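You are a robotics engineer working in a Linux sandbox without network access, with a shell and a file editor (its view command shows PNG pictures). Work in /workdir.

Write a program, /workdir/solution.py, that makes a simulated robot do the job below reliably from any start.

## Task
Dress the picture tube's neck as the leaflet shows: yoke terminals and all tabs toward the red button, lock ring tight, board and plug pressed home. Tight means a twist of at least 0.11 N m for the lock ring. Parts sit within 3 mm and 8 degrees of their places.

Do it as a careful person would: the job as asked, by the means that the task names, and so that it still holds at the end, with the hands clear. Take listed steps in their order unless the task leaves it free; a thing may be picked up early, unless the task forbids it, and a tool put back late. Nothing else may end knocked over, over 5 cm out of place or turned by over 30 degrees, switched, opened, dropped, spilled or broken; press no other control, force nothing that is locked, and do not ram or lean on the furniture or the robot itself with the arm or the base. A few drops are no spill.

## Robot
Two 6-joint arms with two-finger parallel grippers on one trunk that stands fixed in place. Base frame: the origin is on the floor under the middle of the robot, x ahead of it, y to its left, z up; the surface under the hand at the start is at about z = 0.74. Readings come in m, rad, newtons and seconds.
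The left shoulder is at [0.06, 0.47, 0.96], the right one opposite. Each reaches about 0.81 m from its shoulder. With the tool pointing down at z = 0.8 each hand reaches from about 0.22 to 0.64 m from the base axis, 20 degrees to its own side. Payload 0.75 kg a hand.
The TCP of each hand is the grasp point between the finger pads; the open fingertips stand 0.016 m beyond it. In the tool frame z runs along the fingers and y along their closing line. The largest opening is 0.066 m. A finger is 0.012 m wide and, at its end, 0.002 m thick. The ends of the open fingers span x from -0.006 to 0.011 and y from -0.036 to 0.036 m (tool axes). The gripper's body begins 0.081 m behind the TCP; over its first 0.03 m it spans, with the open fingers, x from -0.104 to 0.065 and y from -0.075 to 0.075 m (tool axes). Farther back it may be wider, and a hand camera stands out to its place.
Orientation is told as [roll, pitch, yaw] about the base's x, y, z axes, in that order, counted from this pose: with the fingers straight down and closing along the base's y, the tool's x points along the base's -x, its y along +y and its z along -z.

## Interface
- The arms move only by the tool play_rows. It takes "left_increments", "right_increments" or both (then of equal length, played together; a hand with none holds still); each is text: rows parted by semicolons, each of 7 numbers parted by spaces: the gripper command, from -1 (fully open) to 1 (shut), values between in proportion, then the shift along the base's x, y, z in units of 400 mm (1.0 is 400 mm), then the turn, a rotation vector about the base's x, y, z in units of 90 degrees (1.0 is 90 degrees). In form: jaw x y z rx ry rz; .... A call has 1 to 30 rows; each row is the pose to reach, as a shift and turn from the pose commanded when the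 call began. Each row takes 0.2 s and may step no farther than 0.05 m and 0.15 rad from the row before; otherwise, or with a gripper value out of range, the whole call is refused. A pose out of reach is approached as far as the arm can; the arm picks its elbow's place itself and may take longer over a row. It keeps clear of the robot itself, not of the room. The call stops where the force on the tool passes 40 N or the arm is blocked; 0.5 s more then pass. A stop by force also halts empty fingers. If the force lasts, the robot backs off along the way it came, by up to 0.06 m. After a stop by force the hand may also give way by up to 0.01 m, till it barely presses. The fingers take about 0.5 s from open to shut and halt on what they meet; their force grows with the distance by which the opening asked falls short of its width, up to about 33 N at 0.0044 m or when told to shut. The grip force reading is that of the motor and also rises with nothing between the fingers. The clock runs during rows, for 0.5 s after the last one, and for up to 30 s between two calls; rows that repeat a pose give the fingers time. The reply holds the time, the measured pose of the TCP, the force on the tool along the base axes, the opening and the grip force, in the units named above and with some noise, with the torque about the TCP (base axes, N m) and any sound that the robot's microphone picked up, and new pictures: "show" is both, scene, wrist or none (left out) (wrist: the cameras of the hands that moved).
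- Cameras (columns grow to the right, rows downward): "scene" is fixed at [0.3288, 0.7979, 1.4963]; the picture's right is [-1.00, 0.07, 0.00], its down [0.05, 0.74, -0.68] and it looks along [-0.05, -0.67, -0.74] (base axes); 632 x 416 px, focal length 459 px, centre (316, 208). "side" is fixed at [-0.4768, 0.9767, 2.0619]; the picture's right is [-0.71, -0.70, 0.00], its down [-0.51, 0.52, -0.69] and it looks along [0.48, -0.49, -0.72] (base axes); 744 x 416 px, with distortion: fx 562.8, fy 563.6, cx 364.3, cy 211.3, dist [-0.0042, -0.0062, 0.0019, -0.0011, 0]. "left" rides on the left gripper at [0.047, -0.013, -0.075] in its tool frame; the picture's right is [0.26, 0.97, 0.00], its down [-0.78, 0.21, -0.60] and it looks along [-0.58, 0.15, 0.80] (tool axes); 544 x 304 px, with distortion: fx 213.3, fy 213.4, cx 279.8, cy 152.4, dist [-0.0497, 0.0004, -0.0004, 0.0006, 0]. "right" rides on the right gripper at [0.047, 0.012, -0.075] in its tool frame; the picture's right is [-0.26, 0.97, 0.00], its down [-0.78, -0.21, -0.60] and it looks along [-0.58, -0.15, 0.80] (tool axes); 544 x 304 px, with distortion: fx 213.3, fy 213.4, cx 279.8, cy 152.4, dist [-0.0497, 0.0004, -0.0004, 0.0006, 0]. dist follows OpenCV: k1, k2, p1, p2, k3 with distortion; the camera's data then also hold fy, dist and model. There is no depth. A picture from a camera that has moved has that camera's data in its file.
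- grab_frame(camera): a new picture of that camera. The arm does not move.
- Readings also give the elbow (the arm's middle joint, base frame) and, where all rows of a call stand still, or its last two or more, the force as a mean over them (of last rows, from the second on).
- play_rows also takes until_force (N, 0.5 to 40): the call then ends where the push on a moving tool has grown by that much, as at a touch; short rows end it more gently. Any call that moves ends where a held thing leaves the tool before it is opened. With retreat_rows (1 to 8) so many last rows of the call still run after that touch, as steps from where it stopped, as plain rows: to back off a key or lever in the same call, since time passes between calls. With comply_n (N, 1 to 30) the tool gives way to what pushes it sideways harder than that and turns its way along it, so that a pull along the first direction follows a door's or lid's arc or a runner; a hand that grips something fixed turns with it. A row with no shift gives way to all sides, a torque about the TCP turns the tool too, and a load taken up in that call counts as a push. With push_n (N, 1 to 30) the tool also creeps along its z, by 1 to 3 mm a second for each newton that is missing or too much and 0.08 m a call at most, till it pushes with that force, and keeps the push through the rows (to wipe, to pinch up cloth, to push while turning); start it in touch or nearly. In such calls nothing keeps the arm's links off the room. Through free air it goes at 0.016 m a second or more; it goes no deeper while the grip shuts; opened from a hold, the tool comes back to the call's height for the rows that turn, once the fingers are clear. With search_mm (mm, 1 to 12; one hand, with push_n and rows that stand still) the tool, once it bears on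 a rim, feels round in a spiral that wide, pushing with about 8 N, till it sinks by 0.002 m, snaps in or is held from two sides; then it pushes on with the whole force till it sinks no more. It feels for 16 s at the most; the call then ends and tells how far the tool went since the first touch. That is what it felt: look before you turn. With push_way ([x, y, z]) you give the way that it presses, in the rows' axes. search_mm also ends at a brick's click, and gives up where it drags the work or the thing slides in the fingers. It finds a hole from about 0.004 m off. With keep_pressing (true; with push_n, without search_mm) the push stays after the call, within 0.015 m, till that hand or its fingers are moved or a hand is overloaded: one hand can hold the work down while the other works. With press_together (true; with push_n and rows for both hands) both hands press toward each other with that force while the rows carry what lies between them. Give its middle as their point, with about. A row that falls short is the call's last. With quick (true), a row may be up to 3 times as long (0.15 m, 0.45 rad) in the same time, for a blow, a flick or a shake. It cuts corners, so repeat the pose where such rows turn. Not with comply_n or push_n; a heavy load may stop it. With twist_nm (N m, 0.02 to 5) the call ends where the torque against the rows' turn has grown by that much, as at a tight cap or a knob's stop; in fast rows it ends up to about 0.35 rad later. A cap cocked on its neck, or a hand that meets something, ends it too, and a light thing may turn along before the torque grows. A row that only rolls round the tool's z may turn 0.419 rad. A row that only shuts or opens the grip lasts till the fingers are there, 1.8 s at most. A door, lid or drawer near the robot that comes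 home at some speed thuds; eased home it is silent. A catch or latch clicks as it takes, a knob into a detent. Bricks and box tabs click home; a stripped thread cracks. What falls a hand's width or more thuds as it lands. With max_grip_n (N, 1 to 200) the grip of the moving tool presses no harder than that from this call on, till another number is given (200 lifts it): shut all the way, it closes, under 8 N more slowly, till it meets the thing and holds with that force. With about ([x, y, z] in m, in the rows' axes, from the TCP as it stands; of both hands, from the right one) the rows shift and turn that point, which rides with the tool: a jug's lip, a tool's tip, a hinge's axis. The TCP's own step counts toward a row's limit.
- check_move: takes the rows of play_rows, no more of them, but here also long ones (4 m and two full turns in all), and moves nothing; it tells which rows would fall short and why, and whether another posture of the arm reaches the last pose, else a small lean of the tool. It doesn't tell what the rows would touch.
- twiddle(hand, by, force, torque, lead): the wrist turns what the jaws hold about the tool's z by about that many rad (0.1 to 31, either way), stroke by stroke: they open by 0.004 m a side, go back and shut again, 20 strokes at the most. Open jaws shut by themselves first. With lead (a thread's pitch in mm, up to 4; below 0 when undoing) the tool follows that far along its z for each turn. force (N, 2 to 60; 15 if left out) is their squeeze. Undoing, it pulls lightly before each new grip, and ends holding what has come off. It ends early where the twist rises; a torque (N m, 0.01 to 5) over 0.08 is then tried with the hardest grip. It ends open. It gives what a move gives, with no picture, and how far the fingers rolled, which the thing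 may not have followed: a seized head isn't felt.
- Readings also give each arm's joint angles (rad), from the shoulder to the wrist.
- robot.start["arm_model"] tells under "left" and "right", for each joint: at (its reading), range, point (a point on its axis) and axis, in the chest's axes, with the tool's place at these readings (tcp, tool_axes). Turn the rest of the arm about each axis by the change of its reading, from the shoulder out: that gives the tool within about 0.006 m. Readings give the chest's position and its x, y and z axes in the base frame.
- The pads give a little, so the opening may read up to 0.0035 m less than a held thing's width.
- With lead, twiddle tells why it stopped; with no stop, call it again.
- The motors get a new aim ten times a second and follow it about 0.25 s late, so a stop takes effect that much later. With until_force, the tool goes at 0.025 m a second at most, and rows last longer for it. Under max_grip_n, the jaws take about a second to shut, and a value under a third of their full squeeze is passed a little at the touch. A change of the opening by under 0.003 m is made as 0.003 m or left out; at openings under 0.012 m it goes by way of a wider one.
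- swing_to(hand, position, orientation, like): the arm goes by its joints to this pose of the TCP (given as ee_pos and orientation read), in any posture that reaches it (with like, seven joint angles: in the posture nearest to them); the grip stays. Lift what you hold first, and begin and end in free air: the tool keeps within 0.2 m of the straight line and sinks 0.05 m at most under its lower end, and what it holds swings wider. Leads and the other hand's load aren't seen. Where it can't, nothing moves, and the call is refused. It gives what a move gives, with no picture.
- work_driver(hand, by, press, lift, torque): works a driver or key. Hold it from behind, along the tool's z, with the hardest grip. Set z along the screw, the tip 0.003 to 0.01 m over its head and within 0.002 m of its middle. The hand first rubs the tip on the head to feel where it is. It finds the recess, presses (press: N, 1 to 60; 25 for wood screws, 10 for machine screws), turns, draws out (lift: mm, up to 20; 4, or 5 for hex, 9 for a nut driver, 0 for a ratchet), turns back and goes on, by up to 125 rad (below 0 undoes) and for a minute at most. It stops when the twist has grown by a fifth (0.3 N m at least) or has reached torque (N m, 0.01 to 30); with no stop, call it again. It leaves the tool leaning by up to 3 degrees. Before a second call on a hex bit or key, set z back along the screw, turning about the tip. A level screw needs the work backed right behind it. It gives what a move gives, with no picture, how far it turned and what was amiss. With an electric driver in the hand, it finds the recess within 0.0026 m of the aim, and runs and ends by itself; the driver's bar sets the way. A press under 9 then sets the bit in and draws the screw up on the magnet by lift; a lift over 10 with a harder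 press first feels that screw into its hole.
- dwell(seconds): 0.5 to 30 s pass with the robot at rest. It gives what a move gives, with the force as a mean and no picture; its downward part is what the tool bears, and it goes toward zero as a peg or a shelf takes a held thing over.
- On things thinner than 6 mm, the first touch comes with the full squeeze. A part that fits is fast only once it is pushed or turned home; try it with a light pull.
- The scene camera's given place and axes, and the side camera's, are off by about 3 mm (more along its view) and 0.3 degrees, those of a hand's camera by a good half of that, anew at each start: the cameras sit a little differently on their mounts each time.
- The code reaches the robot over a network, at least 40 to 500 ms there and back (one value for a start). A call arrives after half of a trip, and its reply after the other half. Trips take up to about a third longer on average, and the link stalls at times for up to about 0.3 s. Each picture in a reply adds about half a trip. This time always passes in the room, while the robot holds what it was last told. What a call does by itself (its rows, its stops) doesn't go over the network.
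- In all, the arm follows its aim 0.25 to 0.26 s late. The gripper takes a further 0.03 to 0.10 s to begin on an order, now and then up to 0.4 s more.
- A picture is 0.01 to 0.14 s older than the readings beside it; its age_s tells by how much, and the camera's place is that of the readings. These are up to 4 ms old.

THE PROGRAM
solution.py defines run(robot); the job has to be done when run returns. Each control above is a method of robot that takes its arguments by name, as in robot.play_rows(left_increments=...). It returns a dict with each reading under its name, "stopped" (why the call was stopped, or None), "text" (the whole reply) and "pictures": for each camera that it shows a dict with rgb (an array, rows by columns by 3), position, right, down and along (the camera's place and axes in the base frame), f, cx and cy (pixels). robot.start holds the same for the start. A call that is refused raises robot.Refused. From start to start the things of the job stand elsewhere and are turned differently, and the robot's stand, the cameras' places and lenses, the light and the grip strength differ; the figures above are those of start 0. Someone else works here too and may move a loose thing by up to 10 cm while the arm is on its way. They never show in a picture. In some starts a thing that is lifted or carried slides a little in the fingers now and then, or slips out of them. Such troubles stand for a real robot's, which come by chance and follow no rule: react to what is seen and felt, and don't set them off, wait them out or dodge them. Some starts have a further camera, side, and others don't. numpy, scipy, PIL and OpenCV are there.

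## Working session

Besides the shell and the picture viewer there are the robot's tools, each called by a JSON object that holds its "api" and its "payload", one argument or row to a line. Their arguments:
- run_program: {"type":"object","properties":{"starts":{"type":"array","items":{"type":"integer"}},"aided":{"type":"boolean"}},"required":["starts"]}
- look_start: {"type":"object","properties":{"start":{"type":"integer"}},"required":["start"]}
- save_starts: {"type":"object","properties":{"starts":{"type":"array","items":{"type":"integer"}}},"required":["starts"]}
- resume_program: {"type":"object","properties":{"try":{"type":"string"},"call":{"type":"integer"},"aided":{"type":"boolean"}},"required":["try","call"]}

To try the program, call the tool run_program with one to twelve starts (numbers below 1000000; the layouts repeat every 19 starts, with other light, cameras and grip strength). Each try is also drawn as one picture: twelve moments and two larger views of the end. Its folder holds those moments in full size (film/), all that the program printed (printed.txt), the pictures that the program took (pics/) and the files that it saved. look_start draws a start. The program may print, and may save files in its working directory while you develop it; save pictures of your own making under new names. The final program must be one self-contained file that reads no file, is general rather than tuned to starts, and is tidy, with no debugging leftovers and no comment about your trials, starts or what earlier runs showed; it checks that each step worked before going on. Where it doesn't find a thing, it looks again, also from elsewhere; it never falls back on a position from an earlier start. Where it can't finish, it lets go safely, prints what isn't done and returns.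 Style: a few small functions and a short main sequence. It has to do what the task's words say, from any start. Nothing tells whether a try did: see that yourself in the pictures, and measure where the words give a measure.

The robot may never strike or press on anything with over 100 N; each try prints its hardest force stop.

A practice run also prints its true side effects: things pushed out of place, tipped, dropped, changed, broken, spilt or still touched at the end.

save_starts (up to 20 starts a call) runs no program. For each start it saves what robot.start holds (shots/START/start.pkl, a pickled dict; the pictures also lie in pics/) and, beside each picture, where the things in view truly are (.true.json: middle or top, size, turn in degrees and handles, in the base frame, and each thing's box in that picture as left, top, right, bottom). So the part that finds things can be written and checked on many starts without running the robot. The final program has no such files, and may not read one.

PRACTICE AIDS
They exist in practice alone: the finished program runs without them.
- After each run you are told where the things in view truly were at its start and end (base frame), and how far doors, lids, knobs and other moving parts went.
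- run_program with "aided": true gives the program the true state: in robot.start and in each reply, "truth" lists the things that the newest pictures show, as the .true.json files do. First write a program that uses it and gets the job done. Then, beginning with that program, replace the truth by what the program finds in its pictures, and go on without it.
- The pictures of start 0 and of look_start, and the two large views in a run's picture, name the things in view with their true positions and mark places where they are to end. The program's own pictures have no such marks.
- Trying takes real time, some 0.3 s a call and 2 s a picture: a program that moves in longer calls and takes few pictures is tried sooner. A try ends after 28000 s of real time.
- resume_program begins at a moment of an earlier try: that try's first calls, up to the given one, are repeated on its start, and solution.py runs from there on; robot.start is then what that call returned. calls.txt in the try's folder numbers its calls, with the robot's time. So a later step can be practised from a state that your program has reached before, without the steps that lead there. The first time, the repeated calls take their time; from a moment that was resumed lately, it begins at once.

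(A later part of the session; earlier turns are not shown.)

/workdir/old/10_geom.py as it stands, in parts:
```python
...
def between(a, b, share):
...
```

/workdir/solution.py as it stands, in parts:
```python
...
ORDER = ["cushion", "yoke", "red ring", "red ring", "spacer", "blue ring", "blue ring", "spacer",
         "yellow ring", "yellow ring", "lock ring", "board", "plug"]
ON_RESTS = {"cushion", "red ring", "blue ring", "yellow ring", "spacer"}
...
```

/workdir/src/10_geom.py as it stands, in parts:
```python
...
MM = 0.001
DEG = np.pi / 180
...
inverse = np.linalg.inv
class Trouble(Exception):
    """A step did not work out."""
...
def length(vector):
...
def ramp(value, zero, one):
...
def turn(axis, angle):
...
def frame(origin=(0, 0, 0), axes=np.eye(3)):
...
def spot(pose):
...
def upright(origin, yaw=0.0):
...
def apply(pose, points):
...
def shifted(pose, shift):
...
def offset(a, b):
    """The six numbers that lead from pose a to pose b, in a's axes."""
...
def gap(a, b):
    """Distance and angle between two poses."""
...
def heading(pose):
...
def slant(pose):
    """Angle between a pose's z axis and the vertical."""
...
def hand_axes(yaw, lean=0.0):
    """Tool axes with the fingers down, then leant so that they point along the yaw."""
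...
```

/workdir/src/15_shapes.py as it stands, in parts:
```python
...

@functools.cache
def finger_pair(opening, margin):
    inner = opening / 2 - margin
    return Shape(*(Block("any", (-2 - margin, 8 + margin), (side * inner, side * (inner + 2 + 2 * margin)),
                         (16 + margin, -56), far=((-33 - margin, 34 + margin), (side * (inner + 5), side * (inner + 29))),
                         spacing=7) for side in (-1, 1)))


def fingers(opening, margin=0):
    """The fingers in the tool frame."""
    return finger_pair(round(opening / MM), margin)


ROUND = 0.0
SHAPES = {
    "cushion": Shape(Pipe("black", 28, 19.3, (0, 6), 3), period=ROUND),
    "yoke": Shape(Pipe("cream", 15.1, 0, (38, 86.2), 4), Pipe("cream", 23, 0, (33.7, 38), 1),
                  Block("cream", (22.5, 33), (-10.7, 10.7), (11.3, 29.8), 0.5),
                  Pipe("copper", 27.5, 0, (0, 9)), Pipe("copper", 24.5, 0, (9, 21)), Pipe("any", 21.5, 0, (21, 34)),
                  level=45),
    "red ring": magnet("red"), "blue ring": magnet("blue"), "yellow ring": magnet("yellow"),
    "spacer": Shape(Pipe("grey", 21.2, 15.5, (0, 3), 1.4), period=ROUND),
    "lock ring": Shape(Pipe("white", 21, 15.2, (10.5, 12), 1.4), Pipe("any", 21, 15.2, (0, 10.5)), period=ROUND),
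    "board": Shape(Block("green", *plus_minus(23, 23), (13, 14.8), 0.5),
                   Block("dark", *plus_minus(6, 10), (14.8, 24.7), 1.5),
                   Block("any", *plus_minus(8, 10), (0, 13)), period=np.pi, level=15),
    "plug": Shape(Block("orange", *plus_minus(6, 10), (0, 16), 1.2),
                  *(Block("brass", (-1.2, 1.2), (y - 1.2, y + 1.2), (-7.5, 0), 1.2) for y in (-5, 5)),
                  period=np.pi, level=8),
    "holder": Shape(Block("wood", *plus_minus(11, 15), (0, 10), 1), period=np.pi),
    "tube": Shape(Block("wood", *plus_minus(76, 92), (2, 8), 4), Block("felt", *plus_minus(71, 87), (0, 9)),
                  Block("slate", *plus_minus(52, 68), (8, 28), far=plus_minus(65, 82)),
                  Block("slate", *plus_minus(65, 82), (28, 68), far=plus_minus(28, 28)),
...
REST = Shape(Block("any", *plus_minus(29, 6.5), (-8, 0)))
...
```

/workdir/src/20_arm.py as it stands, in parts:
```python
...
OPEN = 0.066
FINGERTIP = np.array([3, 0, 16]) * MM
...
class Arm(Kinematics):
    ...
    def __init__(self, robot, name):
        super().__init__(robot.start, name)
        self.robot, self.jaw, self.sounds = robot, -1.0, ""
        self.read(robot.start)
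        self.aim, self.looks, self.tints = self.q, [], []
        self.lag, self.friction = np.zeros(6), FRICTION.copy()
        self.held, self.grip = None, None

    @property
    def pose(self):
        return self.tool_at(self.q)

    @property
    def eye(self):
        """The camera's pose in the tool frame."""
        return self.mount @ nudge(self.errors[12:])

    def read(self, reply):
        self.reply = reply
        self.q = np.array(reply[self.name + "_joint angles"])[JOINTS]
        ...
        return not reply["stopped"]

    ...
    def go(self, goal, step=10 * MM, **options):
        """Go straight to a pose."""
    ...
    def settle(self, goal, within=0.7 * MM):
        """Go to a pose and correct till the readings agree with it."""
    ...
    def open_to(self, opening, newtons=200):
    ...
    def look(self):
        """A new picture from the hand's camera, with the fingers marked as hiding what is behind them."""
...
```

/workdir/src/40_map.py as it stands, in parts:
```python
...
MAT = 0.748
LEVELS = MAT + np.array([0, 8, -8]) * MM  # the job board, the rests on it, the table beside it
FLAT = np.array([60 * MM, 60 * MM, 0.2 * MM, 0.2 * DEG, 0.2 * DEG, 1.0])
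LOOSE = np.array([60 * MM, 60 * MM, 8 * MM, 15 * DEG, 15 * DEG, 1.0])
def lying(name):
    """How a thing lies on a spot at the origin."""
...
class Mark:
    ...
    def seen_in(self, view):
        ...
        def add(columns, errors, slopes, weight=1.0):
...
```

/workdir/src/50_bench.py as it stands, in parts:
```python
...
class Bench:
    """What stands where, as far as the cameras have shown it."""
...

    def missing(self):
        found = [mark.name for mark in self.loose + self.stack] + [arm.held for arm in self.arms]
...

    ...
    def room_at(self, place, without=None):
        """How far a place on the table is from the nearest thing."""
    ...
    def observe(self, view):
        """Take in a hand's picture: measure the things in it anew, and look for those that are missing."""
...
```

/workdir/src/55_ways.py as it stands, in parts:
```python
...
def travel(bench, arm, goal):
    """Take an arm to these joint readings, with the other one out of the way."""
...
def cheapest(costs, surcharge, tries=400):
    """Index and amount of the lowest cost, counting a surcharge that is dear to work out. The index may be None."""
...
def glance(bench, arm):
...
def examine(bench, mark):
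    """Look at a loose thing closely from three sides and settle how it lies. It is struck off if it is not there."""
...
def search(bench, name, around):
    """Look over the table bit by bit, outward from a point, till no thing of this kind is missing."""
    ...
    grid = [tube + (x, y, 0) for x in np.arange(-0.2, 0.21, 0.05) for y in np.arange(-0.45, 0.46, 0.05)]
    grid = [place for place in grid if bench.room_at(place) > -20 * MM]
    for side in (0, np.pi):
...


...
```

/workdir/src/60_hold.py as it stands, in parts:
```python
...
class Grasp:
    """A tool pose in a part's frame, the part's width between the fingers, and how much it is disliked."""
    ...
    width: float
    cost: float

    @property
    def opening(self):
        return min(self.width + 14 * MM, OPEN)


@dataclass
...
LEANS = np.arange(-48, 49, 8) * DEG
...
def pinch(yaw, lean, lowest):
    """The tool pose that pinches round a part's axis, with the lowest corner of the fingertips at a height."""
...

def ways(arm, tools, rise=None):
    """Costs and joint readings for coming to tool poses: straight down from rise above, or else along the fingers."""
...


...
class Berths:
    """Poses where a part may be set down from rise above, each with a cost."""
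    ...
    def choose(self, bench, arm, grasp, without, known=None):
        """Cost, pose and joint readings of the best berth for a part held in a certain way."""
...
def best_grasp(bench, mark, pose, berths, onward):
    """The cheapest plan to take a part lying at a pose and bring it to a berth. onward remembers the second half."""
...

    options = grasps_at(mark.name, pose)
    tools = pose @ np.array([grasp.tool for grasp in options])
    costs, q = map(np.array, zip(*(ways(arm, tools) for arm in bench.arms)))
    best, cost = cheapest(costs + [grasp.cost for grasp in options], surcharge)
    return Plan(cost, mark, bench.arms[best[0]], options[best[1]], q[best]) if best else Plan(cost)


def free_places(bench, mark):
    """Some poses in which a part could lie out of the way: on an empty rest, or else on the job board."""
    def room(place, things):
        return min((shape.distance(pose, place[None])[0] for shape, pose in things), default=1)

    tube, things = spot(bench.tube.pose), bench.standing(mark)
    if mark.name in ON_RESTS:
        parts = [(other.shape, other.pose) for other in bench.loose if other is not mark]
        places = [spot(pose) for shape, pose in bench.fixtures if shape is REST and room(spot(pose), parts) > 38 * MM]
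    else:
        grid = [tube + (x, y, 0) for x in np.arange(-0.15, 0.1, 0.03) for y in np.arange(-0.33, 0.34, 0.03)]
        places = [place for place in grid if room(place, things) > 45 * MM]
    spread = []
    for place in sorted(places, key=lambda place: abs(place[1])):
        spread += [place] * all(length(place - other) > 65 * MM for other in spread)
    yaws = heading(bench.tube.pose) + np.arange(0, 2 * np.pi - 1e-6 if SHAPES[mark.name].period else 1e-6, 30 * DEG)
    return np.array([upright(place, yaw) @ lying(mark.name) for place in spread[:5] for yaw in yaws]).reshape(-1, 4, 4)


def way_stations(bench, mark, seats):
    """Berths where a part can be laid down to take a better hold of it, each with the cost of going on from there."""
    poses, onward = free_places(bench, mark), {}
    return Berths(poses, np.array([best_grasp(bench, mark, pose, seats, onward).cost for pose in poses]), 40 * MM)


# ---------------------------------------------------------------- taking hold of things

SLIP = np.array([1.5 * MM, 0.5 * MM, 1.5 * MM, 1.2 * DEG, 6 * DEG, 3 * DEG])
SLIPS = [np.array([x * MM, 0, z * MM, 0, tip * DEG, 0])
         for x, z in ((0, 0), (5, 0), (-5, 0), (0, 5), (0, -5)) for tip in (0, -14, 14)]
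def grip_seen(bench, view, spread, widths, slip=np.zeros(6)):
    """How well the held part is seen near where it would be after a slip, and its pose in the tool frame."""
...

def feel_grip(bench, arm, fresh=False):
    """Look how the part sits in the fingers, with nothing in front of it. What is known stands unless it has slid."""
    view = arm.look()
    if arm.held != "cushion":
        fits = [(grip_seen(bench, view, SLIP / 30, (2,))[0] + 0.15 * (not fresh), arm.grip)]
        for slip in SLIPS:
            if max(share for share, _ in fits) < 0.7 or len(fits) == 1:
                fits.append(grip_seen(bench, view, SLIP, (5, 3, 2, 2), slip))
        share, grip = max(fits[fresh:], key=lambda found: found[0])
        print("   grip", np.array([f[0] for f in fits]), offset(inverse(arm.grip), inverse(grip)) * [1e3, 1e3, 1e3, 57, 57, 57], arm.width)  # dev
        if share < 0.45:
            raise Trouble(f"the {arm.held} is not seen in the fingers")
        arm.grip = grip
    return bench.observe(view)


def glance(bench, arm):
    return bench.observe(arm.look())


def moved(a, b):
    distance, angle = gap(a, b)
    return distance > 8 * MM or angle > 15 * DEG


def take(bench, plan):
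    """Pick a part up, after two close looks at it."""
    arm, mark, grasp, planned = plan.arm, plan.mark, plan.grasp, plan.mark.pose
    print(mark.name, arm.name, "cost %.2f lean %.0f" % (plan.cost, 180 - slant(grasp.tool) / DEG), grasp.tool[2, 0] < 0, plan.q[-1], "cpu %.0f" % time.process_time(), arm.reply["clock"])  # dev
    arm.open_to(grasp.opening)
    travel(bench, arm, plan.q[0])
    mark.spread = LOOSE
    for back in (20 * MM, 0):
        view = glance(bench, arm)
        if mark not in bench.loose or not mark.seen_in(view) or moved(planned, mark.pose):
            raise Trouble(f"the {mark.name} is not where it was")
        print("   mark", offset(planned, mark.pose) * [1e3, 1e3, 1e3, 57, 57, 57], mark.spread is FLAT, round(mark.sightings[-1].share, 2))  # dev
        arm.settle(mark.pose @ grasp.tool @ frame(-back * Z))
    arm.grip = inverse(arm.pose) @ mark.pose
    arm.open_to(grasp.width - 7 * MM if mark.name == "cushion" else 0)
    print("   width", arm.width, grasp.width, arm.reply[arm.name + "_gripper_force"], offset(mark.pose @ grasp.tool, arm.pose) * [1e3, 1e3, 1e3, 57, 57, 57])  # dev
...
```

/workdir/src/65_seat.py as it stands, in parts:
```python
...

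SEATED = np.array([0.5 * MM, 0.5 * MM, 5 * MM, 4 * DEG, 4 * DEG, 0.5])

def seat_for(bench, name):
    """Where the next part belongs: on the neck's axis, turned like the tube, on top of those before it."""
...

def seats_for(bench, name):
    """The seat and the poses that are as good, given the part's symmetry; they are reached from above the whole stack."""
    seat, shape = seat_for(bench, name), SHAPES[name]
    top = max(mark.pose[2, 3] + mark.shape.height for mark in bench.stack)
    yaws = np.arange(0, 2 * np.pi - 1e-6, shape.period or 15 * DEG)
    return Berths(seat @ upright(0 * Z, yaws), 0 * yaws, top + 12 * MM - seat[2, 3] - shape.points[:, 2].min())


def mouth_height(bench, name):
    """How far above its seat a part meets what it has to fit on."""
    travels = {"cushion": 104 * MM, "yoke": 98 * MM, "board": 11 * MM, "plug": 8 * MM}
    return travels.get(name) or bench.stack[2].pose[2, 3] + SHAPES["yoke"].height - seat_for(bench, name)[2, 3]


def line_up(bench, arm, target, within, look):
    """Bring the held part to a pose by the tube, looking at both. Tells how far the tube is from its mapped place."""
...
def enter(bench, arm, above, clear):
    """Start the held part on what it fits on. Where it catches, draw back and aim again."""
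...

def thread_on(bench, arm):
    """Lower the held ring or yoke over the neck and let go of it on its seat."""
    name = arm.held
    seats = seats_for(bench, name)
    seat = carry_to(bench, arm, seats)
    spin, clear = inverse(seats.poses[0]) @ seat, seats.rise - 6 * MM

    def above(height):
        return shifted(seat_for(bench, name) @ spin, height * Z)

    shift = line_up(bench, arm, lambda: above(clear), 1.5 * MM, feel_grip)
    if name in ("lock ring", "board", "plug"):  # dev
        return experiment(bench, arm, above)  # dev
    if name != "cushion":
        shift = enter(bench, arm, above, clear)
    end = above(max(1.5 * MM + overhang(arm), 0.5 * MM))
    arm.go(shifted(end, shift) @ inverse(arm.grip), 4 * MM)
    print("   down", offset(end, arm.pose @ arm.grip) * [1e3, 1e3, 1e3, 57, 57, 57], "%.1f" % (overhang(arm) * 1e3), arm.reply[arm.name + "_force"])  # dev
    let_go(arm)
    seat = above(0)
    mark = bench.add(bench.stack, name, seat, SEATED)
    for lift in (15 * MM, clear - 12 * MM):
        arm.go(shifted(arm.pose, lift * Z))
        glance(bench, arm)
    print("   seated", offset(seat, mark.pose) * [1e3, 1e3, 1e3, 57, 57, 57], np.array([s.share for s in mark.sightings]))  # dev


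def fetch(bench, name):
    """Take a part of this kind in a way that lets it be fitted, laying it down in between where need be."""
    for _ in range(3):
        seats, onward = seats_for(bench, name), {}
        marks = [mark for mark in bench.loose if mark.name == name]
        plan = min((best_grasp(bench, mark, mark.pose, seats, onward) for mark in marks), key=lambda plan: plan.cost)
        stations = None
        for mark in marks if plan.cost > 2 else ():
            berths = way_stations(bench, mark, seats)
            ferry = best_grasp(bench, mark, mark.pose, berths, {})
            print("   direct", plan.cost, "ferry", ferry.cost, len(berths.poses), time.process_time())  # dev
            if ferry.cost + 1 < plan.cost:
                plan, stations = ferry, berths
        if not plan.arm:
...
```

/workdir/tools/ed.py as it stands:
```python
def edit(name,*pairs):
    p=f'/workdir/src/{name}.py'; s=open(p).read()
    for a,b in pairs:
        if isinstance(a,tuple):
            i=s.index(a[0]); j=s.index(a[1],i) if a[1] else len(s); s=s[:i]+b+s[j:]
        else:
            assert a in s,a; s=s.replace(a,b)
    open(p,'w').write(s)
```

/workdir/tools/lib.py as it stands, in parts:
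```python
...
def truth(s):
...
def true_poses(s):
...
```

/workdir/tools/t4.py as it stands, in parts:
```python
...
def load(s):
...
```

```bash
cd /workdir && python3 - <<'E'
exec(open('tools/ed.py').read())
edit('55_ways',("bench.room_at(place) > -20 * MM","bench.room_at(place) > -3 * MM"))
edit('60_hold',
('''    cost: float

    @property
    def opening(self):
        return min(self.width + 14 * MM, OPEN)
''','''    cost: float
    spare: float = 14 * MM

    @property
    def opening(self):
        return min(self.width + self.spare, OPEN)
'''),
(("@functools.cache\ndef grasps(","def ways("),'''@functools.cache
def grasps(name, lowest):
    """All the ways to hold a part; on a ring, the fingertips come down to lowest. Thin rings hold best on a flat."""
    def cost(lean):
        return (lean / (45 * DEG) - 0.2) ** 2

    if name == "plug":
        return [Grasp(frame(8 * MM * Z, hand_axes(yaw, lean)) @ frame(-FINGERTIP + depth * MM * Z), 20 * MM,
                      (4.5 - depth) ** 2 / 30 + (spare < 14) / 2 + ramp(abs(lean), 50 * DEG, 120 * DEG), spare * MM)
                for yaw in (0, np.pi) for lean in np.arange(-135, 136, 7.5) * DEG for depth in (-2, 2, 4.5) for spare in (7, 14)]
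    if name == "board":
        return [Grasp(pinch(yaw * DEG, lean, 17 * MM), width * MM, cost(lean))
                for yaw, width in ((0, 20), (90, 12), (180, 20), (270, 12)) for lean in LEANS]
    if name == "yoke":
        return [Grasp(frame(74 * MM * Z, hand_axes(yaw, lean)) @ frame(-FINGERTIP + 8 * MM * Z), 30 * MM, cost(lean))
                for yaw in YAWS for lean in np.arange(-64, 65, 8) * DEG]
    shape = SHAPES[name]
    corner = 0.8 * (shape.height < 5 * MM)
    return [Grasp(pinch(yaw, lean, lowest), 2 * shape.solids[0].radius - MM, cost(lean) + corner * (i % 2))
            for i, yaw in enumerate(YAWS) for lean in LEANS if shape.period == ROUND or abs(np.sin(yaw)) < 0.88]


def grasps_at(bench, name, pose):
    """The same for a part at a pose: the fingers may reach past a ring on a rest, but not one on the neck."""
    if name == "lock ring":
        return grasps(name, 3 * MM)
    if bench.on_neck(pose):
        return grasps(name, 0.8 * MM)
    return grasps(name, -5 * MM if pose[2, 3] > MAT + 5 * MM else -0.5 * MM)


'''),
("    options = grasps_at(mark.name, pose)\n","    options = grasps_at(bench, mark.name, pose)\n"),
("    best, cost = cheapest(costs + [grasp.cost for grasp in options], surcharge)\n",
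"""    whim = np.random.default_rng(bench.setbacks).random(costs.shape) * min(0.3 * bench.setbacks, 1)
    best, cost = cheapest(costs + whim + [grasp.cost for grasp in options], surcharge)
"""),
(("def free_places(","# ---------------------------------------------------------------- taking"),'''def free_places(bench, mark):
    """Berths where a part could lie out of the way: on an empty rest, or else on the job board."""
    name, tube = mark.name, spot(bench.tube.pose)
    parts = [other.middle for other in bench.loose if other is not mark]
    rests = [spot(pose) for shape, pose in bench.fixtures
             if shape is REST and name in ON_RESTS and all(length(spot(pose) - part) > 60 * MM for part in parts)]
    grid = [tube + (x, y, 0) for x in np.arange(-0.16, 0.1, 0.02) for y in np.arange(-0.32, 0.33, 0.02)]
    places = sorted(rests, key=lambda place: abs(place[1]))[:4]
    count = len(places)
    for place in sorted(grid, key=lambda place: length(place[:2] - (0.36, 0))):
        if len(places) < count + 4 and all(length(place - other) > 55 * MM for other in places[count:]):
            places += [place] * int(bench.room_at(place, mark) > SHAPES[name].radius + 14 * MM)
    yaws = heading(bench.tube.pose) + np.arange(0, 2 * np.pi - 1e-6 if SHAPES[name].period else 1e-6, 30 * DEG)
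    poses = np.array([upright(place, yaw) @ lying(name) for place in places for yaw in yaws]).reshape(-1, 4, 4)
    return Berths(poses, 1.0 * (name in ON_RESTS) * (poses[:, 2, 3] < MAT + 5 * MM), 40 * MM)


def way_stations(bench, mark, seats):
    """The free places, each with the cost of taking the part up from there again and going on to its seat."""
    berths, onward = free_places(bench, mark), {}
    berths.costs += [best_grasp(bench, mark, pose, seats, onward).cost for pose in berths.poses]
    return berths


'''),
(("def feel_grip(",None),'''def feel_grip(bench, arm, fresh=False):
    """Look how the part sits in the fingers, with nothing in front of it. What is known stands unless it has slid."""
    if arm.width < 3 * MM:
        raise Trouble(f"the {arm.held} has slipped out of the fingers")
    view = arm.look()
    if arm.held != "cushion":
        fits = [(grip_seen(bench, view, SLIP / 30, (2,))[0] + 0.15 * (not fresh), arm.grip)]
        for slip in SLIPS:
            if max(share for share, _ in fits) < 0.7 or len(fits) == 1:
                fits.append(grip_seen(bench, view, SLIP, (5, 3, 2, 2), slip))
        share, grip = max(fits[fresh:], key=lambda found: found[0])
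        print("   grip", np.array([f[0] for f in fits]), offset(inverse(arm.grip), inverse(grip)) * [1e3, 1e3, 1e3, 57, 57, 57], arm.width)  # dev
        if share < 0.45:
            raise Trouble(f"the {arm.held} is not seen in the fingers")
        arm.grip = grip
    return bench.observe(view)


def moved(a, b):
    distance, angle = gap(a, b)
    return distance > 8 * MM or angle > 15 * DEG


def withdraw(bench, arm):
    """Raise the hand into free air, and what it holds clear of the neck."""
    points = apply(arm.pose, fingers(arm.width).points)
    if arm.held:
        points = np.vstack([points, apply(arm.pose @ arm.grip, SHAPES[arm.held].points)])
    close = length((points - bench.tube.middle)[:, :2]) < 36 * MM
    if close.any():
        arm.go(shifted(arm.pose, max(bench.top + 10 * MM - points[close, 2].min(), 10 * MM) * Z), 6 * MM)
    else:
        arm.go(shifted(arm.pose @ frame(-30 * MM * Z), 15 * MM * Z), 5 * MM)


def take(bench, plan):
    """Pick a part up, after two close looks at it."""
    arm, mark, grasp, planned = plan.arm, plan.mark, plan.grasp, plan.mark.pose
    print(mark.name, arm.name, "cost %.2f lean %.0f" % (plan.cost, 180 - slant(grasp.tool) / DEG), grasp.tool[2, 0] < 0, plan.q[-1], "cpu %.0f" % time.process_time(), arm.reply["clock"])  # dev
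    arm.open_to(grasp.opening)
    travel(bench, arm, plan.q[0])
    mark.spread = LOOSE
    for back in (20 * MM, 0):
        view = glance(bench, arm)
        if mark not in bench.loose or not mark.seen_in(view) or moved(planned, mark.pose):
            raise Trouble(f"the {mark.name} is not where it was")
        print("   mark", offset(planned, mark.pose) * [1e3, 1e3, 1e3, 57, 57, 57], mark.spread is FLAT, round(mark.sightings[-1].share, 2))  # dev
        arm.settle(mark.pose @ grasp.tool @ frame(-back * Z))
    arm.grip = inverse(arm.pose) @ mark.pose
    arm.open_to(grasp.width - 7 * MM if mark.name == "cushion" else 0)
    print("   width", arm.width, grasp.width, arm.reply[arm.name + "_gripper_force"], offset(mark.pose @ grasp.tool, arm.pose) * [1e3, 1e3, 1e3, 57, 57, 57])  # dev
    if not -4 * MM < arm.width - grasp.width + 7 * MM * (mark.name == "cushion") < 4 * MM:
        arm.open_to(grasp.opening)
        raise Trouble(f"the fingers did not close on the {mark.name}")
    bench.loose.remove(mark)
    arm.held, arm.grip = mark.name, shifted(arm.grip, -(arm.grip @ frame(mark.shape.level * Z))[1, 3] * Y)
    withdraw(bench, arm)
    feel_grip(bench, arm, True)


def carry_to(bench, arm, berths):
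    """Bring the held part over the berth that suits its grip best, and tell which that is."""
    _, pose, q = berths.choose(bench, arm, Grasp(inverse(arm.grip), arm.width, 0), arm.held)
    if pose is None:
        raise Trouble(f"the {arm.held} cannot be set down as it is held")
    travel(bench, arm, q[0])
    return pose


def overhang(arm):
    """How far the fingertips stand out below the held part."""
    return -apply(inverse(arm.grip), fingers(arm.width).points)[:, 2].min()


def let_go(arm):
    arm.open_to(min(arm.width + 10 * MM, OPEN))
    arm.held = None


def put_down(bench, arm, berths):
    """Lay the held part down on the job board or on a rest."""
    name, pose = arm.held, carry_to(bench, arm, berths)
    glance(bench, arm)
    goal = pose @ inverse(arm.grip)
    level = max(level for level in LEVELS if level < (pose @ inverse(lying(name)))[2, 3] + 5 * MM)
    goal[2, 3] += max(level + 0.7 * MM - apply(pose, SHAPES[name].points)[:, 2].min(),
                      MAT + MM - apply(goal, fingers(arm.width).points)[:, 2].min())
    arm.settle(shifted(goal, 5 * MM * Z), MM)
    arm.go(goal, 2 * MM)
    let_go(arm)
    mark = bench.add(bench.loose, name, pose, LOOSE)
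    withdraw(bench, arm)
    examine(bench, mark)
'''))
edit('50_bench',
('''    def missing(self):''','''    @property
    def top(self):
        return max(mark.pose[2, 3] + mark.shape.height for mark in self.stack)

    def on_neck(self, pose):
        return length(spot(pose - self.tube.pose)[:2]) < 20 * MM

    def missing(self):'''))
edit('65_seat',
(("def seats_for(","def mouth_height("),'''def seats_for(bench, name):
    """The seat and the poses that are as good, given the part's symmetry; they are reached from above the whole stack."""
    seat, shape = seat_for(bench, name), SHAPES[name]
    yaws = np.arange(0, 2 * np.pi - 1e-6, 2 * np.pi if name == "board" else shape.period or 15 * DEG)
    room = 25 * MM if name == "cushion" else 12 * MM
    return Berths(seat @ upright(0 * Z, yaws), 0 * yaws, bench.top + room - seat[2, 3] - shape.points[:, 2].min())


'''),
('''"board": 11 * MM, "plug": 8 * MM}''','''"board": 11.5 * MM, "plug": 8 * MM}'''),
(("def thread_on(",None),'''def thread_on(bench, arm):
    """Lower the held part on to the neck, let go of it there and see that it sits right."""
    name = arm.held
    seats = seats_for(bench, name)
    seat = carry_to(bench, arm, seats)
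    spin, clear = inverse(seats.poses[0]) @ seat, seats.rise - 6 * MM

    def above(height):
        return shifted(seat_for(bench, name) @ spin, height * Z)

    shift = line_up(bench, arm, lambda: above(clear), 1.5 * MM, feel_grip)
    if name != "cushion":
        shift = enter(bench, arm, above, clear)
    end = above(max(1.5 * MM + overhang(arm), 0.5 * MM, STANDS_PROUD.get(name, 0)))
    arm.go(shifted(end, shift) @ inverse(arm.grip), 4 * MM)
    print("   down", offset(end, arm.pose @ arm.grip) * [1e3, 1e3, 1e3, 57, 57, 57], "%.1f" % (overhang(arm) * 1e3), arm.reply[arm.name + "_force"])  # dev
    let_go(arm)
    seat = above(STANDS_PROUD.get(name, 0))
    mark = bench.add(bench.stack, name, seat, SEATED)
    arm.go(shifted(arm.pose, 15 * MM * Z))
    glance(bench, arm)
    withdraw(bench, arm)
    glance(bench, arm)
    print("   seated", offset(seat, mark.pose) * [1e3, 1e3, 1e3, 57, 57, 57], np.array([s.share for s in mark.sightings]))  # dev
    return mark


def plan_for(bench, name):
    """The best plan to take a part of this kind, and the way stations if it has to be laid down in between."""
    seats, onward = seats_for(bench, name), {}
    marks = [mark for mark in bench.loose if mark.name == name]
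    plan = min((best_grasp(bench, mark, mark.pose, seats, onward) for mark in marks), key=lambda plan: plan.cost)
    stations = None
    for mark in marks if plan.cost > 2 else ():
        berths = way_stations(bench, mark, seats)
        ferry = best_grasp(bench, mark, mark.pose, berths, {})
        print("   direct", plan.cost, "ferry", ferry.cost, len(berths.poses), time.process_time())  # dev
        if ferry.cost + 1 < plan.cost:
            plan, stations = ferry, berths
    return plan, stations


def fetch(bench, name):
    """Take a part of this kind in a way that lets it be fitted, and tell which arm has it."""
    for _ in range(3):
        for mark in [mark for mark in bench.loose if mark.name == name]:
            if bench.setbacks or not mark.examined and (name in ("board", "plug") or mark.spread is LOOSE):
                examine(bench, mark)
        if not any(mark.name == name for mark in bench.loose):
            search(bench, name, bench.last_seen)
            continue
        plan, stations = plan_for(bench, name)
        if not plan.arm:
            raise Trouble(f"no way is found to bring the {name} to the neck")
        take(bench, plan)
        if not stations:
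            return plan.arm
        put_down(bench, plan.arm, stations)
    raise Trouble(f"the {name} is not to be had")
'''),
("SEATED = ",'''# How far above its seat a part comes to rest before it is screwed or pressed home.
STANDS_PROUD = {"lock ring": 6 * MM, "board": 1.5 * MM, "plug": 1.5 * MM}
SEATED = '''))
E
sed -n 1,60p src/65_seat.py >/dev/null; cat > tools/p2.py <<'E'
"""plans for every layout, from true poses"""
from lib import *
import lib; lib.VERBOSE=False
def ideal(s):
    class Stub: pass
    r=Stub(); r.start=pickle.load(open(f'/workdir/shots/{s}/start.pkl','rb')); b=Bench(r); b.rough=False
    for n,P in true_poses(s): b.add(b.stack if n=='tube' else b.loose,n,P,FLAT)
    t=[x for x in truth(s) if 'plug' in x['name']][0]
    b.add(b.loose,'plug',upright(t['centre'],(t['yaw']-90)*DEG)@frame(0*Z,turn(Y,t['tilt']*DEG))@frame(-4*MM*Z),FLAT)
    b.fixtures+=[(REST,upright(spot(m.pose),np.pi)) for m in b.loose if m.name in ON_RESTS]+[(SHAPES['holder'],frame(spot(b.tube.pose)+(.08,-.275,0)))]
    return b
if __name__=='__main__':
  lib.print=lambda *a:None
  for s in map(int,sys.argv[1:]):
    b=ideal(s); txt=f'start {s}:'
    for name in ORDER:
        t=time.time(); plan,st=plan_for(b,name); marks=[m for m in b.loose if m.name==name]
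        if plan.cost>1 or st or name=='plug': txt+=f' | {name} {plan.cost:.1f}'+(f' {plan.arm.name[0]} lean {180-slant(plan.grasp.tool)/DEG:.0f}' if plan.arm else '')+(' FERRY' if st else '')+' %.0fs'%(time.time()-t)
        b.loose.remove(plan.mark or marks[0]); b.add(b.stack,name,seat_for(b,name),SEATED)
    print(txt,flush=True)
E
cd tools; (python3 p2.py 0 1 2 3 4 5 6 7 8 > ../v/o1.txt 2>&1 & python3 p2.py 9 10 11 12 13 14 15 16 17 18 > ../v/o2.txt 2>&1; wait); cat ../v/o1.txt ../v/o2.txt
```

```text
start 0: | red ring 1.0 r lean 8 FERRY 6s | yellow ring 0.0 r lean 8 FERRY 5s | board 1.2 l lean 40 0s | plug inf 6s
start 1: | yellow ring 1.1 r lean 40 0s | yellow ring 1.1 r lean 40 0s | board 1.3 l lean 40 0s | plug 0.8 r lean 83 0s
start 2: | blue ring 0.3 r lean 8 FERRY 7s | plug 1.8 r lean 75 1s
start 3: | cushion 1.3 l lean 40 2s | plug 0.0 r lean 53 0s
start 4: | red ring 1.1 l lean 24 0s | yellow ring 1.6 l lean 32 1s | plug 0.1 r lean 53 FERRY 5s
start 5: | cushion 2.1 l lean 40 10s | plug 0.0 r lean 53 0s
start 6: | plug 0.1 r lean 53 0s
start 7: | red ring 1.9 r lean 48 0s | yellow ring 1.7 r lean 48 0s | plug 0.6 r lean 83 FERRY 6s
start 8: | cushion 1.5 l lean 8 FERRY 9s | plug 0.1 r lean 60 0s
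start 9: | cushion 1.6 l lean 0 FERRY 11s | plug 0.5 r lean 83 0s
start 10: | cushion 1.5 l lean 8 FERRY 9s | plug 0.4 r lean 60 0s
start 11: | cushion 1.5 l lean 40 2s | blue ring 0.7 r lean 40 FERRY 11s | plug 0.0 r lean 45 0s
start 12: | blue ring 0.0 l lean 8 FERRY 6s | plug 0.9 r lean 105 0s
start 13: | plug 0.1 r lean 53 0s
start 14: | cushion 1.3 l lean 40 2s | red ring 1.0 r lean 8 FERRY 6s | yellow ring 0.0 r lean 8 FERRY 5s | plug 0.2 r lean 45 FERRY 7s
start 15: | yellow ring 1.1 r lean 40 0s | yellow ring 1.0 r lean 40 0s | plug 0.6 r lean 75 0s
start 16: | plug 0.1 r lean 60 0s
start 17: | cushion 1.3 l lean 40 2s | red ring 1.0 r lean 8 FERRY 5s | yellow ring 0.0 r lean 8 FERRY 5s | board 1.2 l lean 40 0s | plug 0.1 r lean 53 FERRY 7s
start 18: | cushion 2.3 l lean 40 10s | plug 2.9 r lean 105 37s
```

```bash
cd /workdir; ls; wc -l src/*.py
```

```text
__pycache__
dev
old
pics
runs
shots
solution.py
src
start0
tools
v
  115 src/10_geom.py
  170 src/15_shapes.py
  236 src/20_arm.py
  236 src/30_vision.py
  101 src/40_map.py
  220 src/50_bench.py
  204 src/55_ways.py
  255 src/60_hold.py
  121 src/65_seat.py
 1658 total
```

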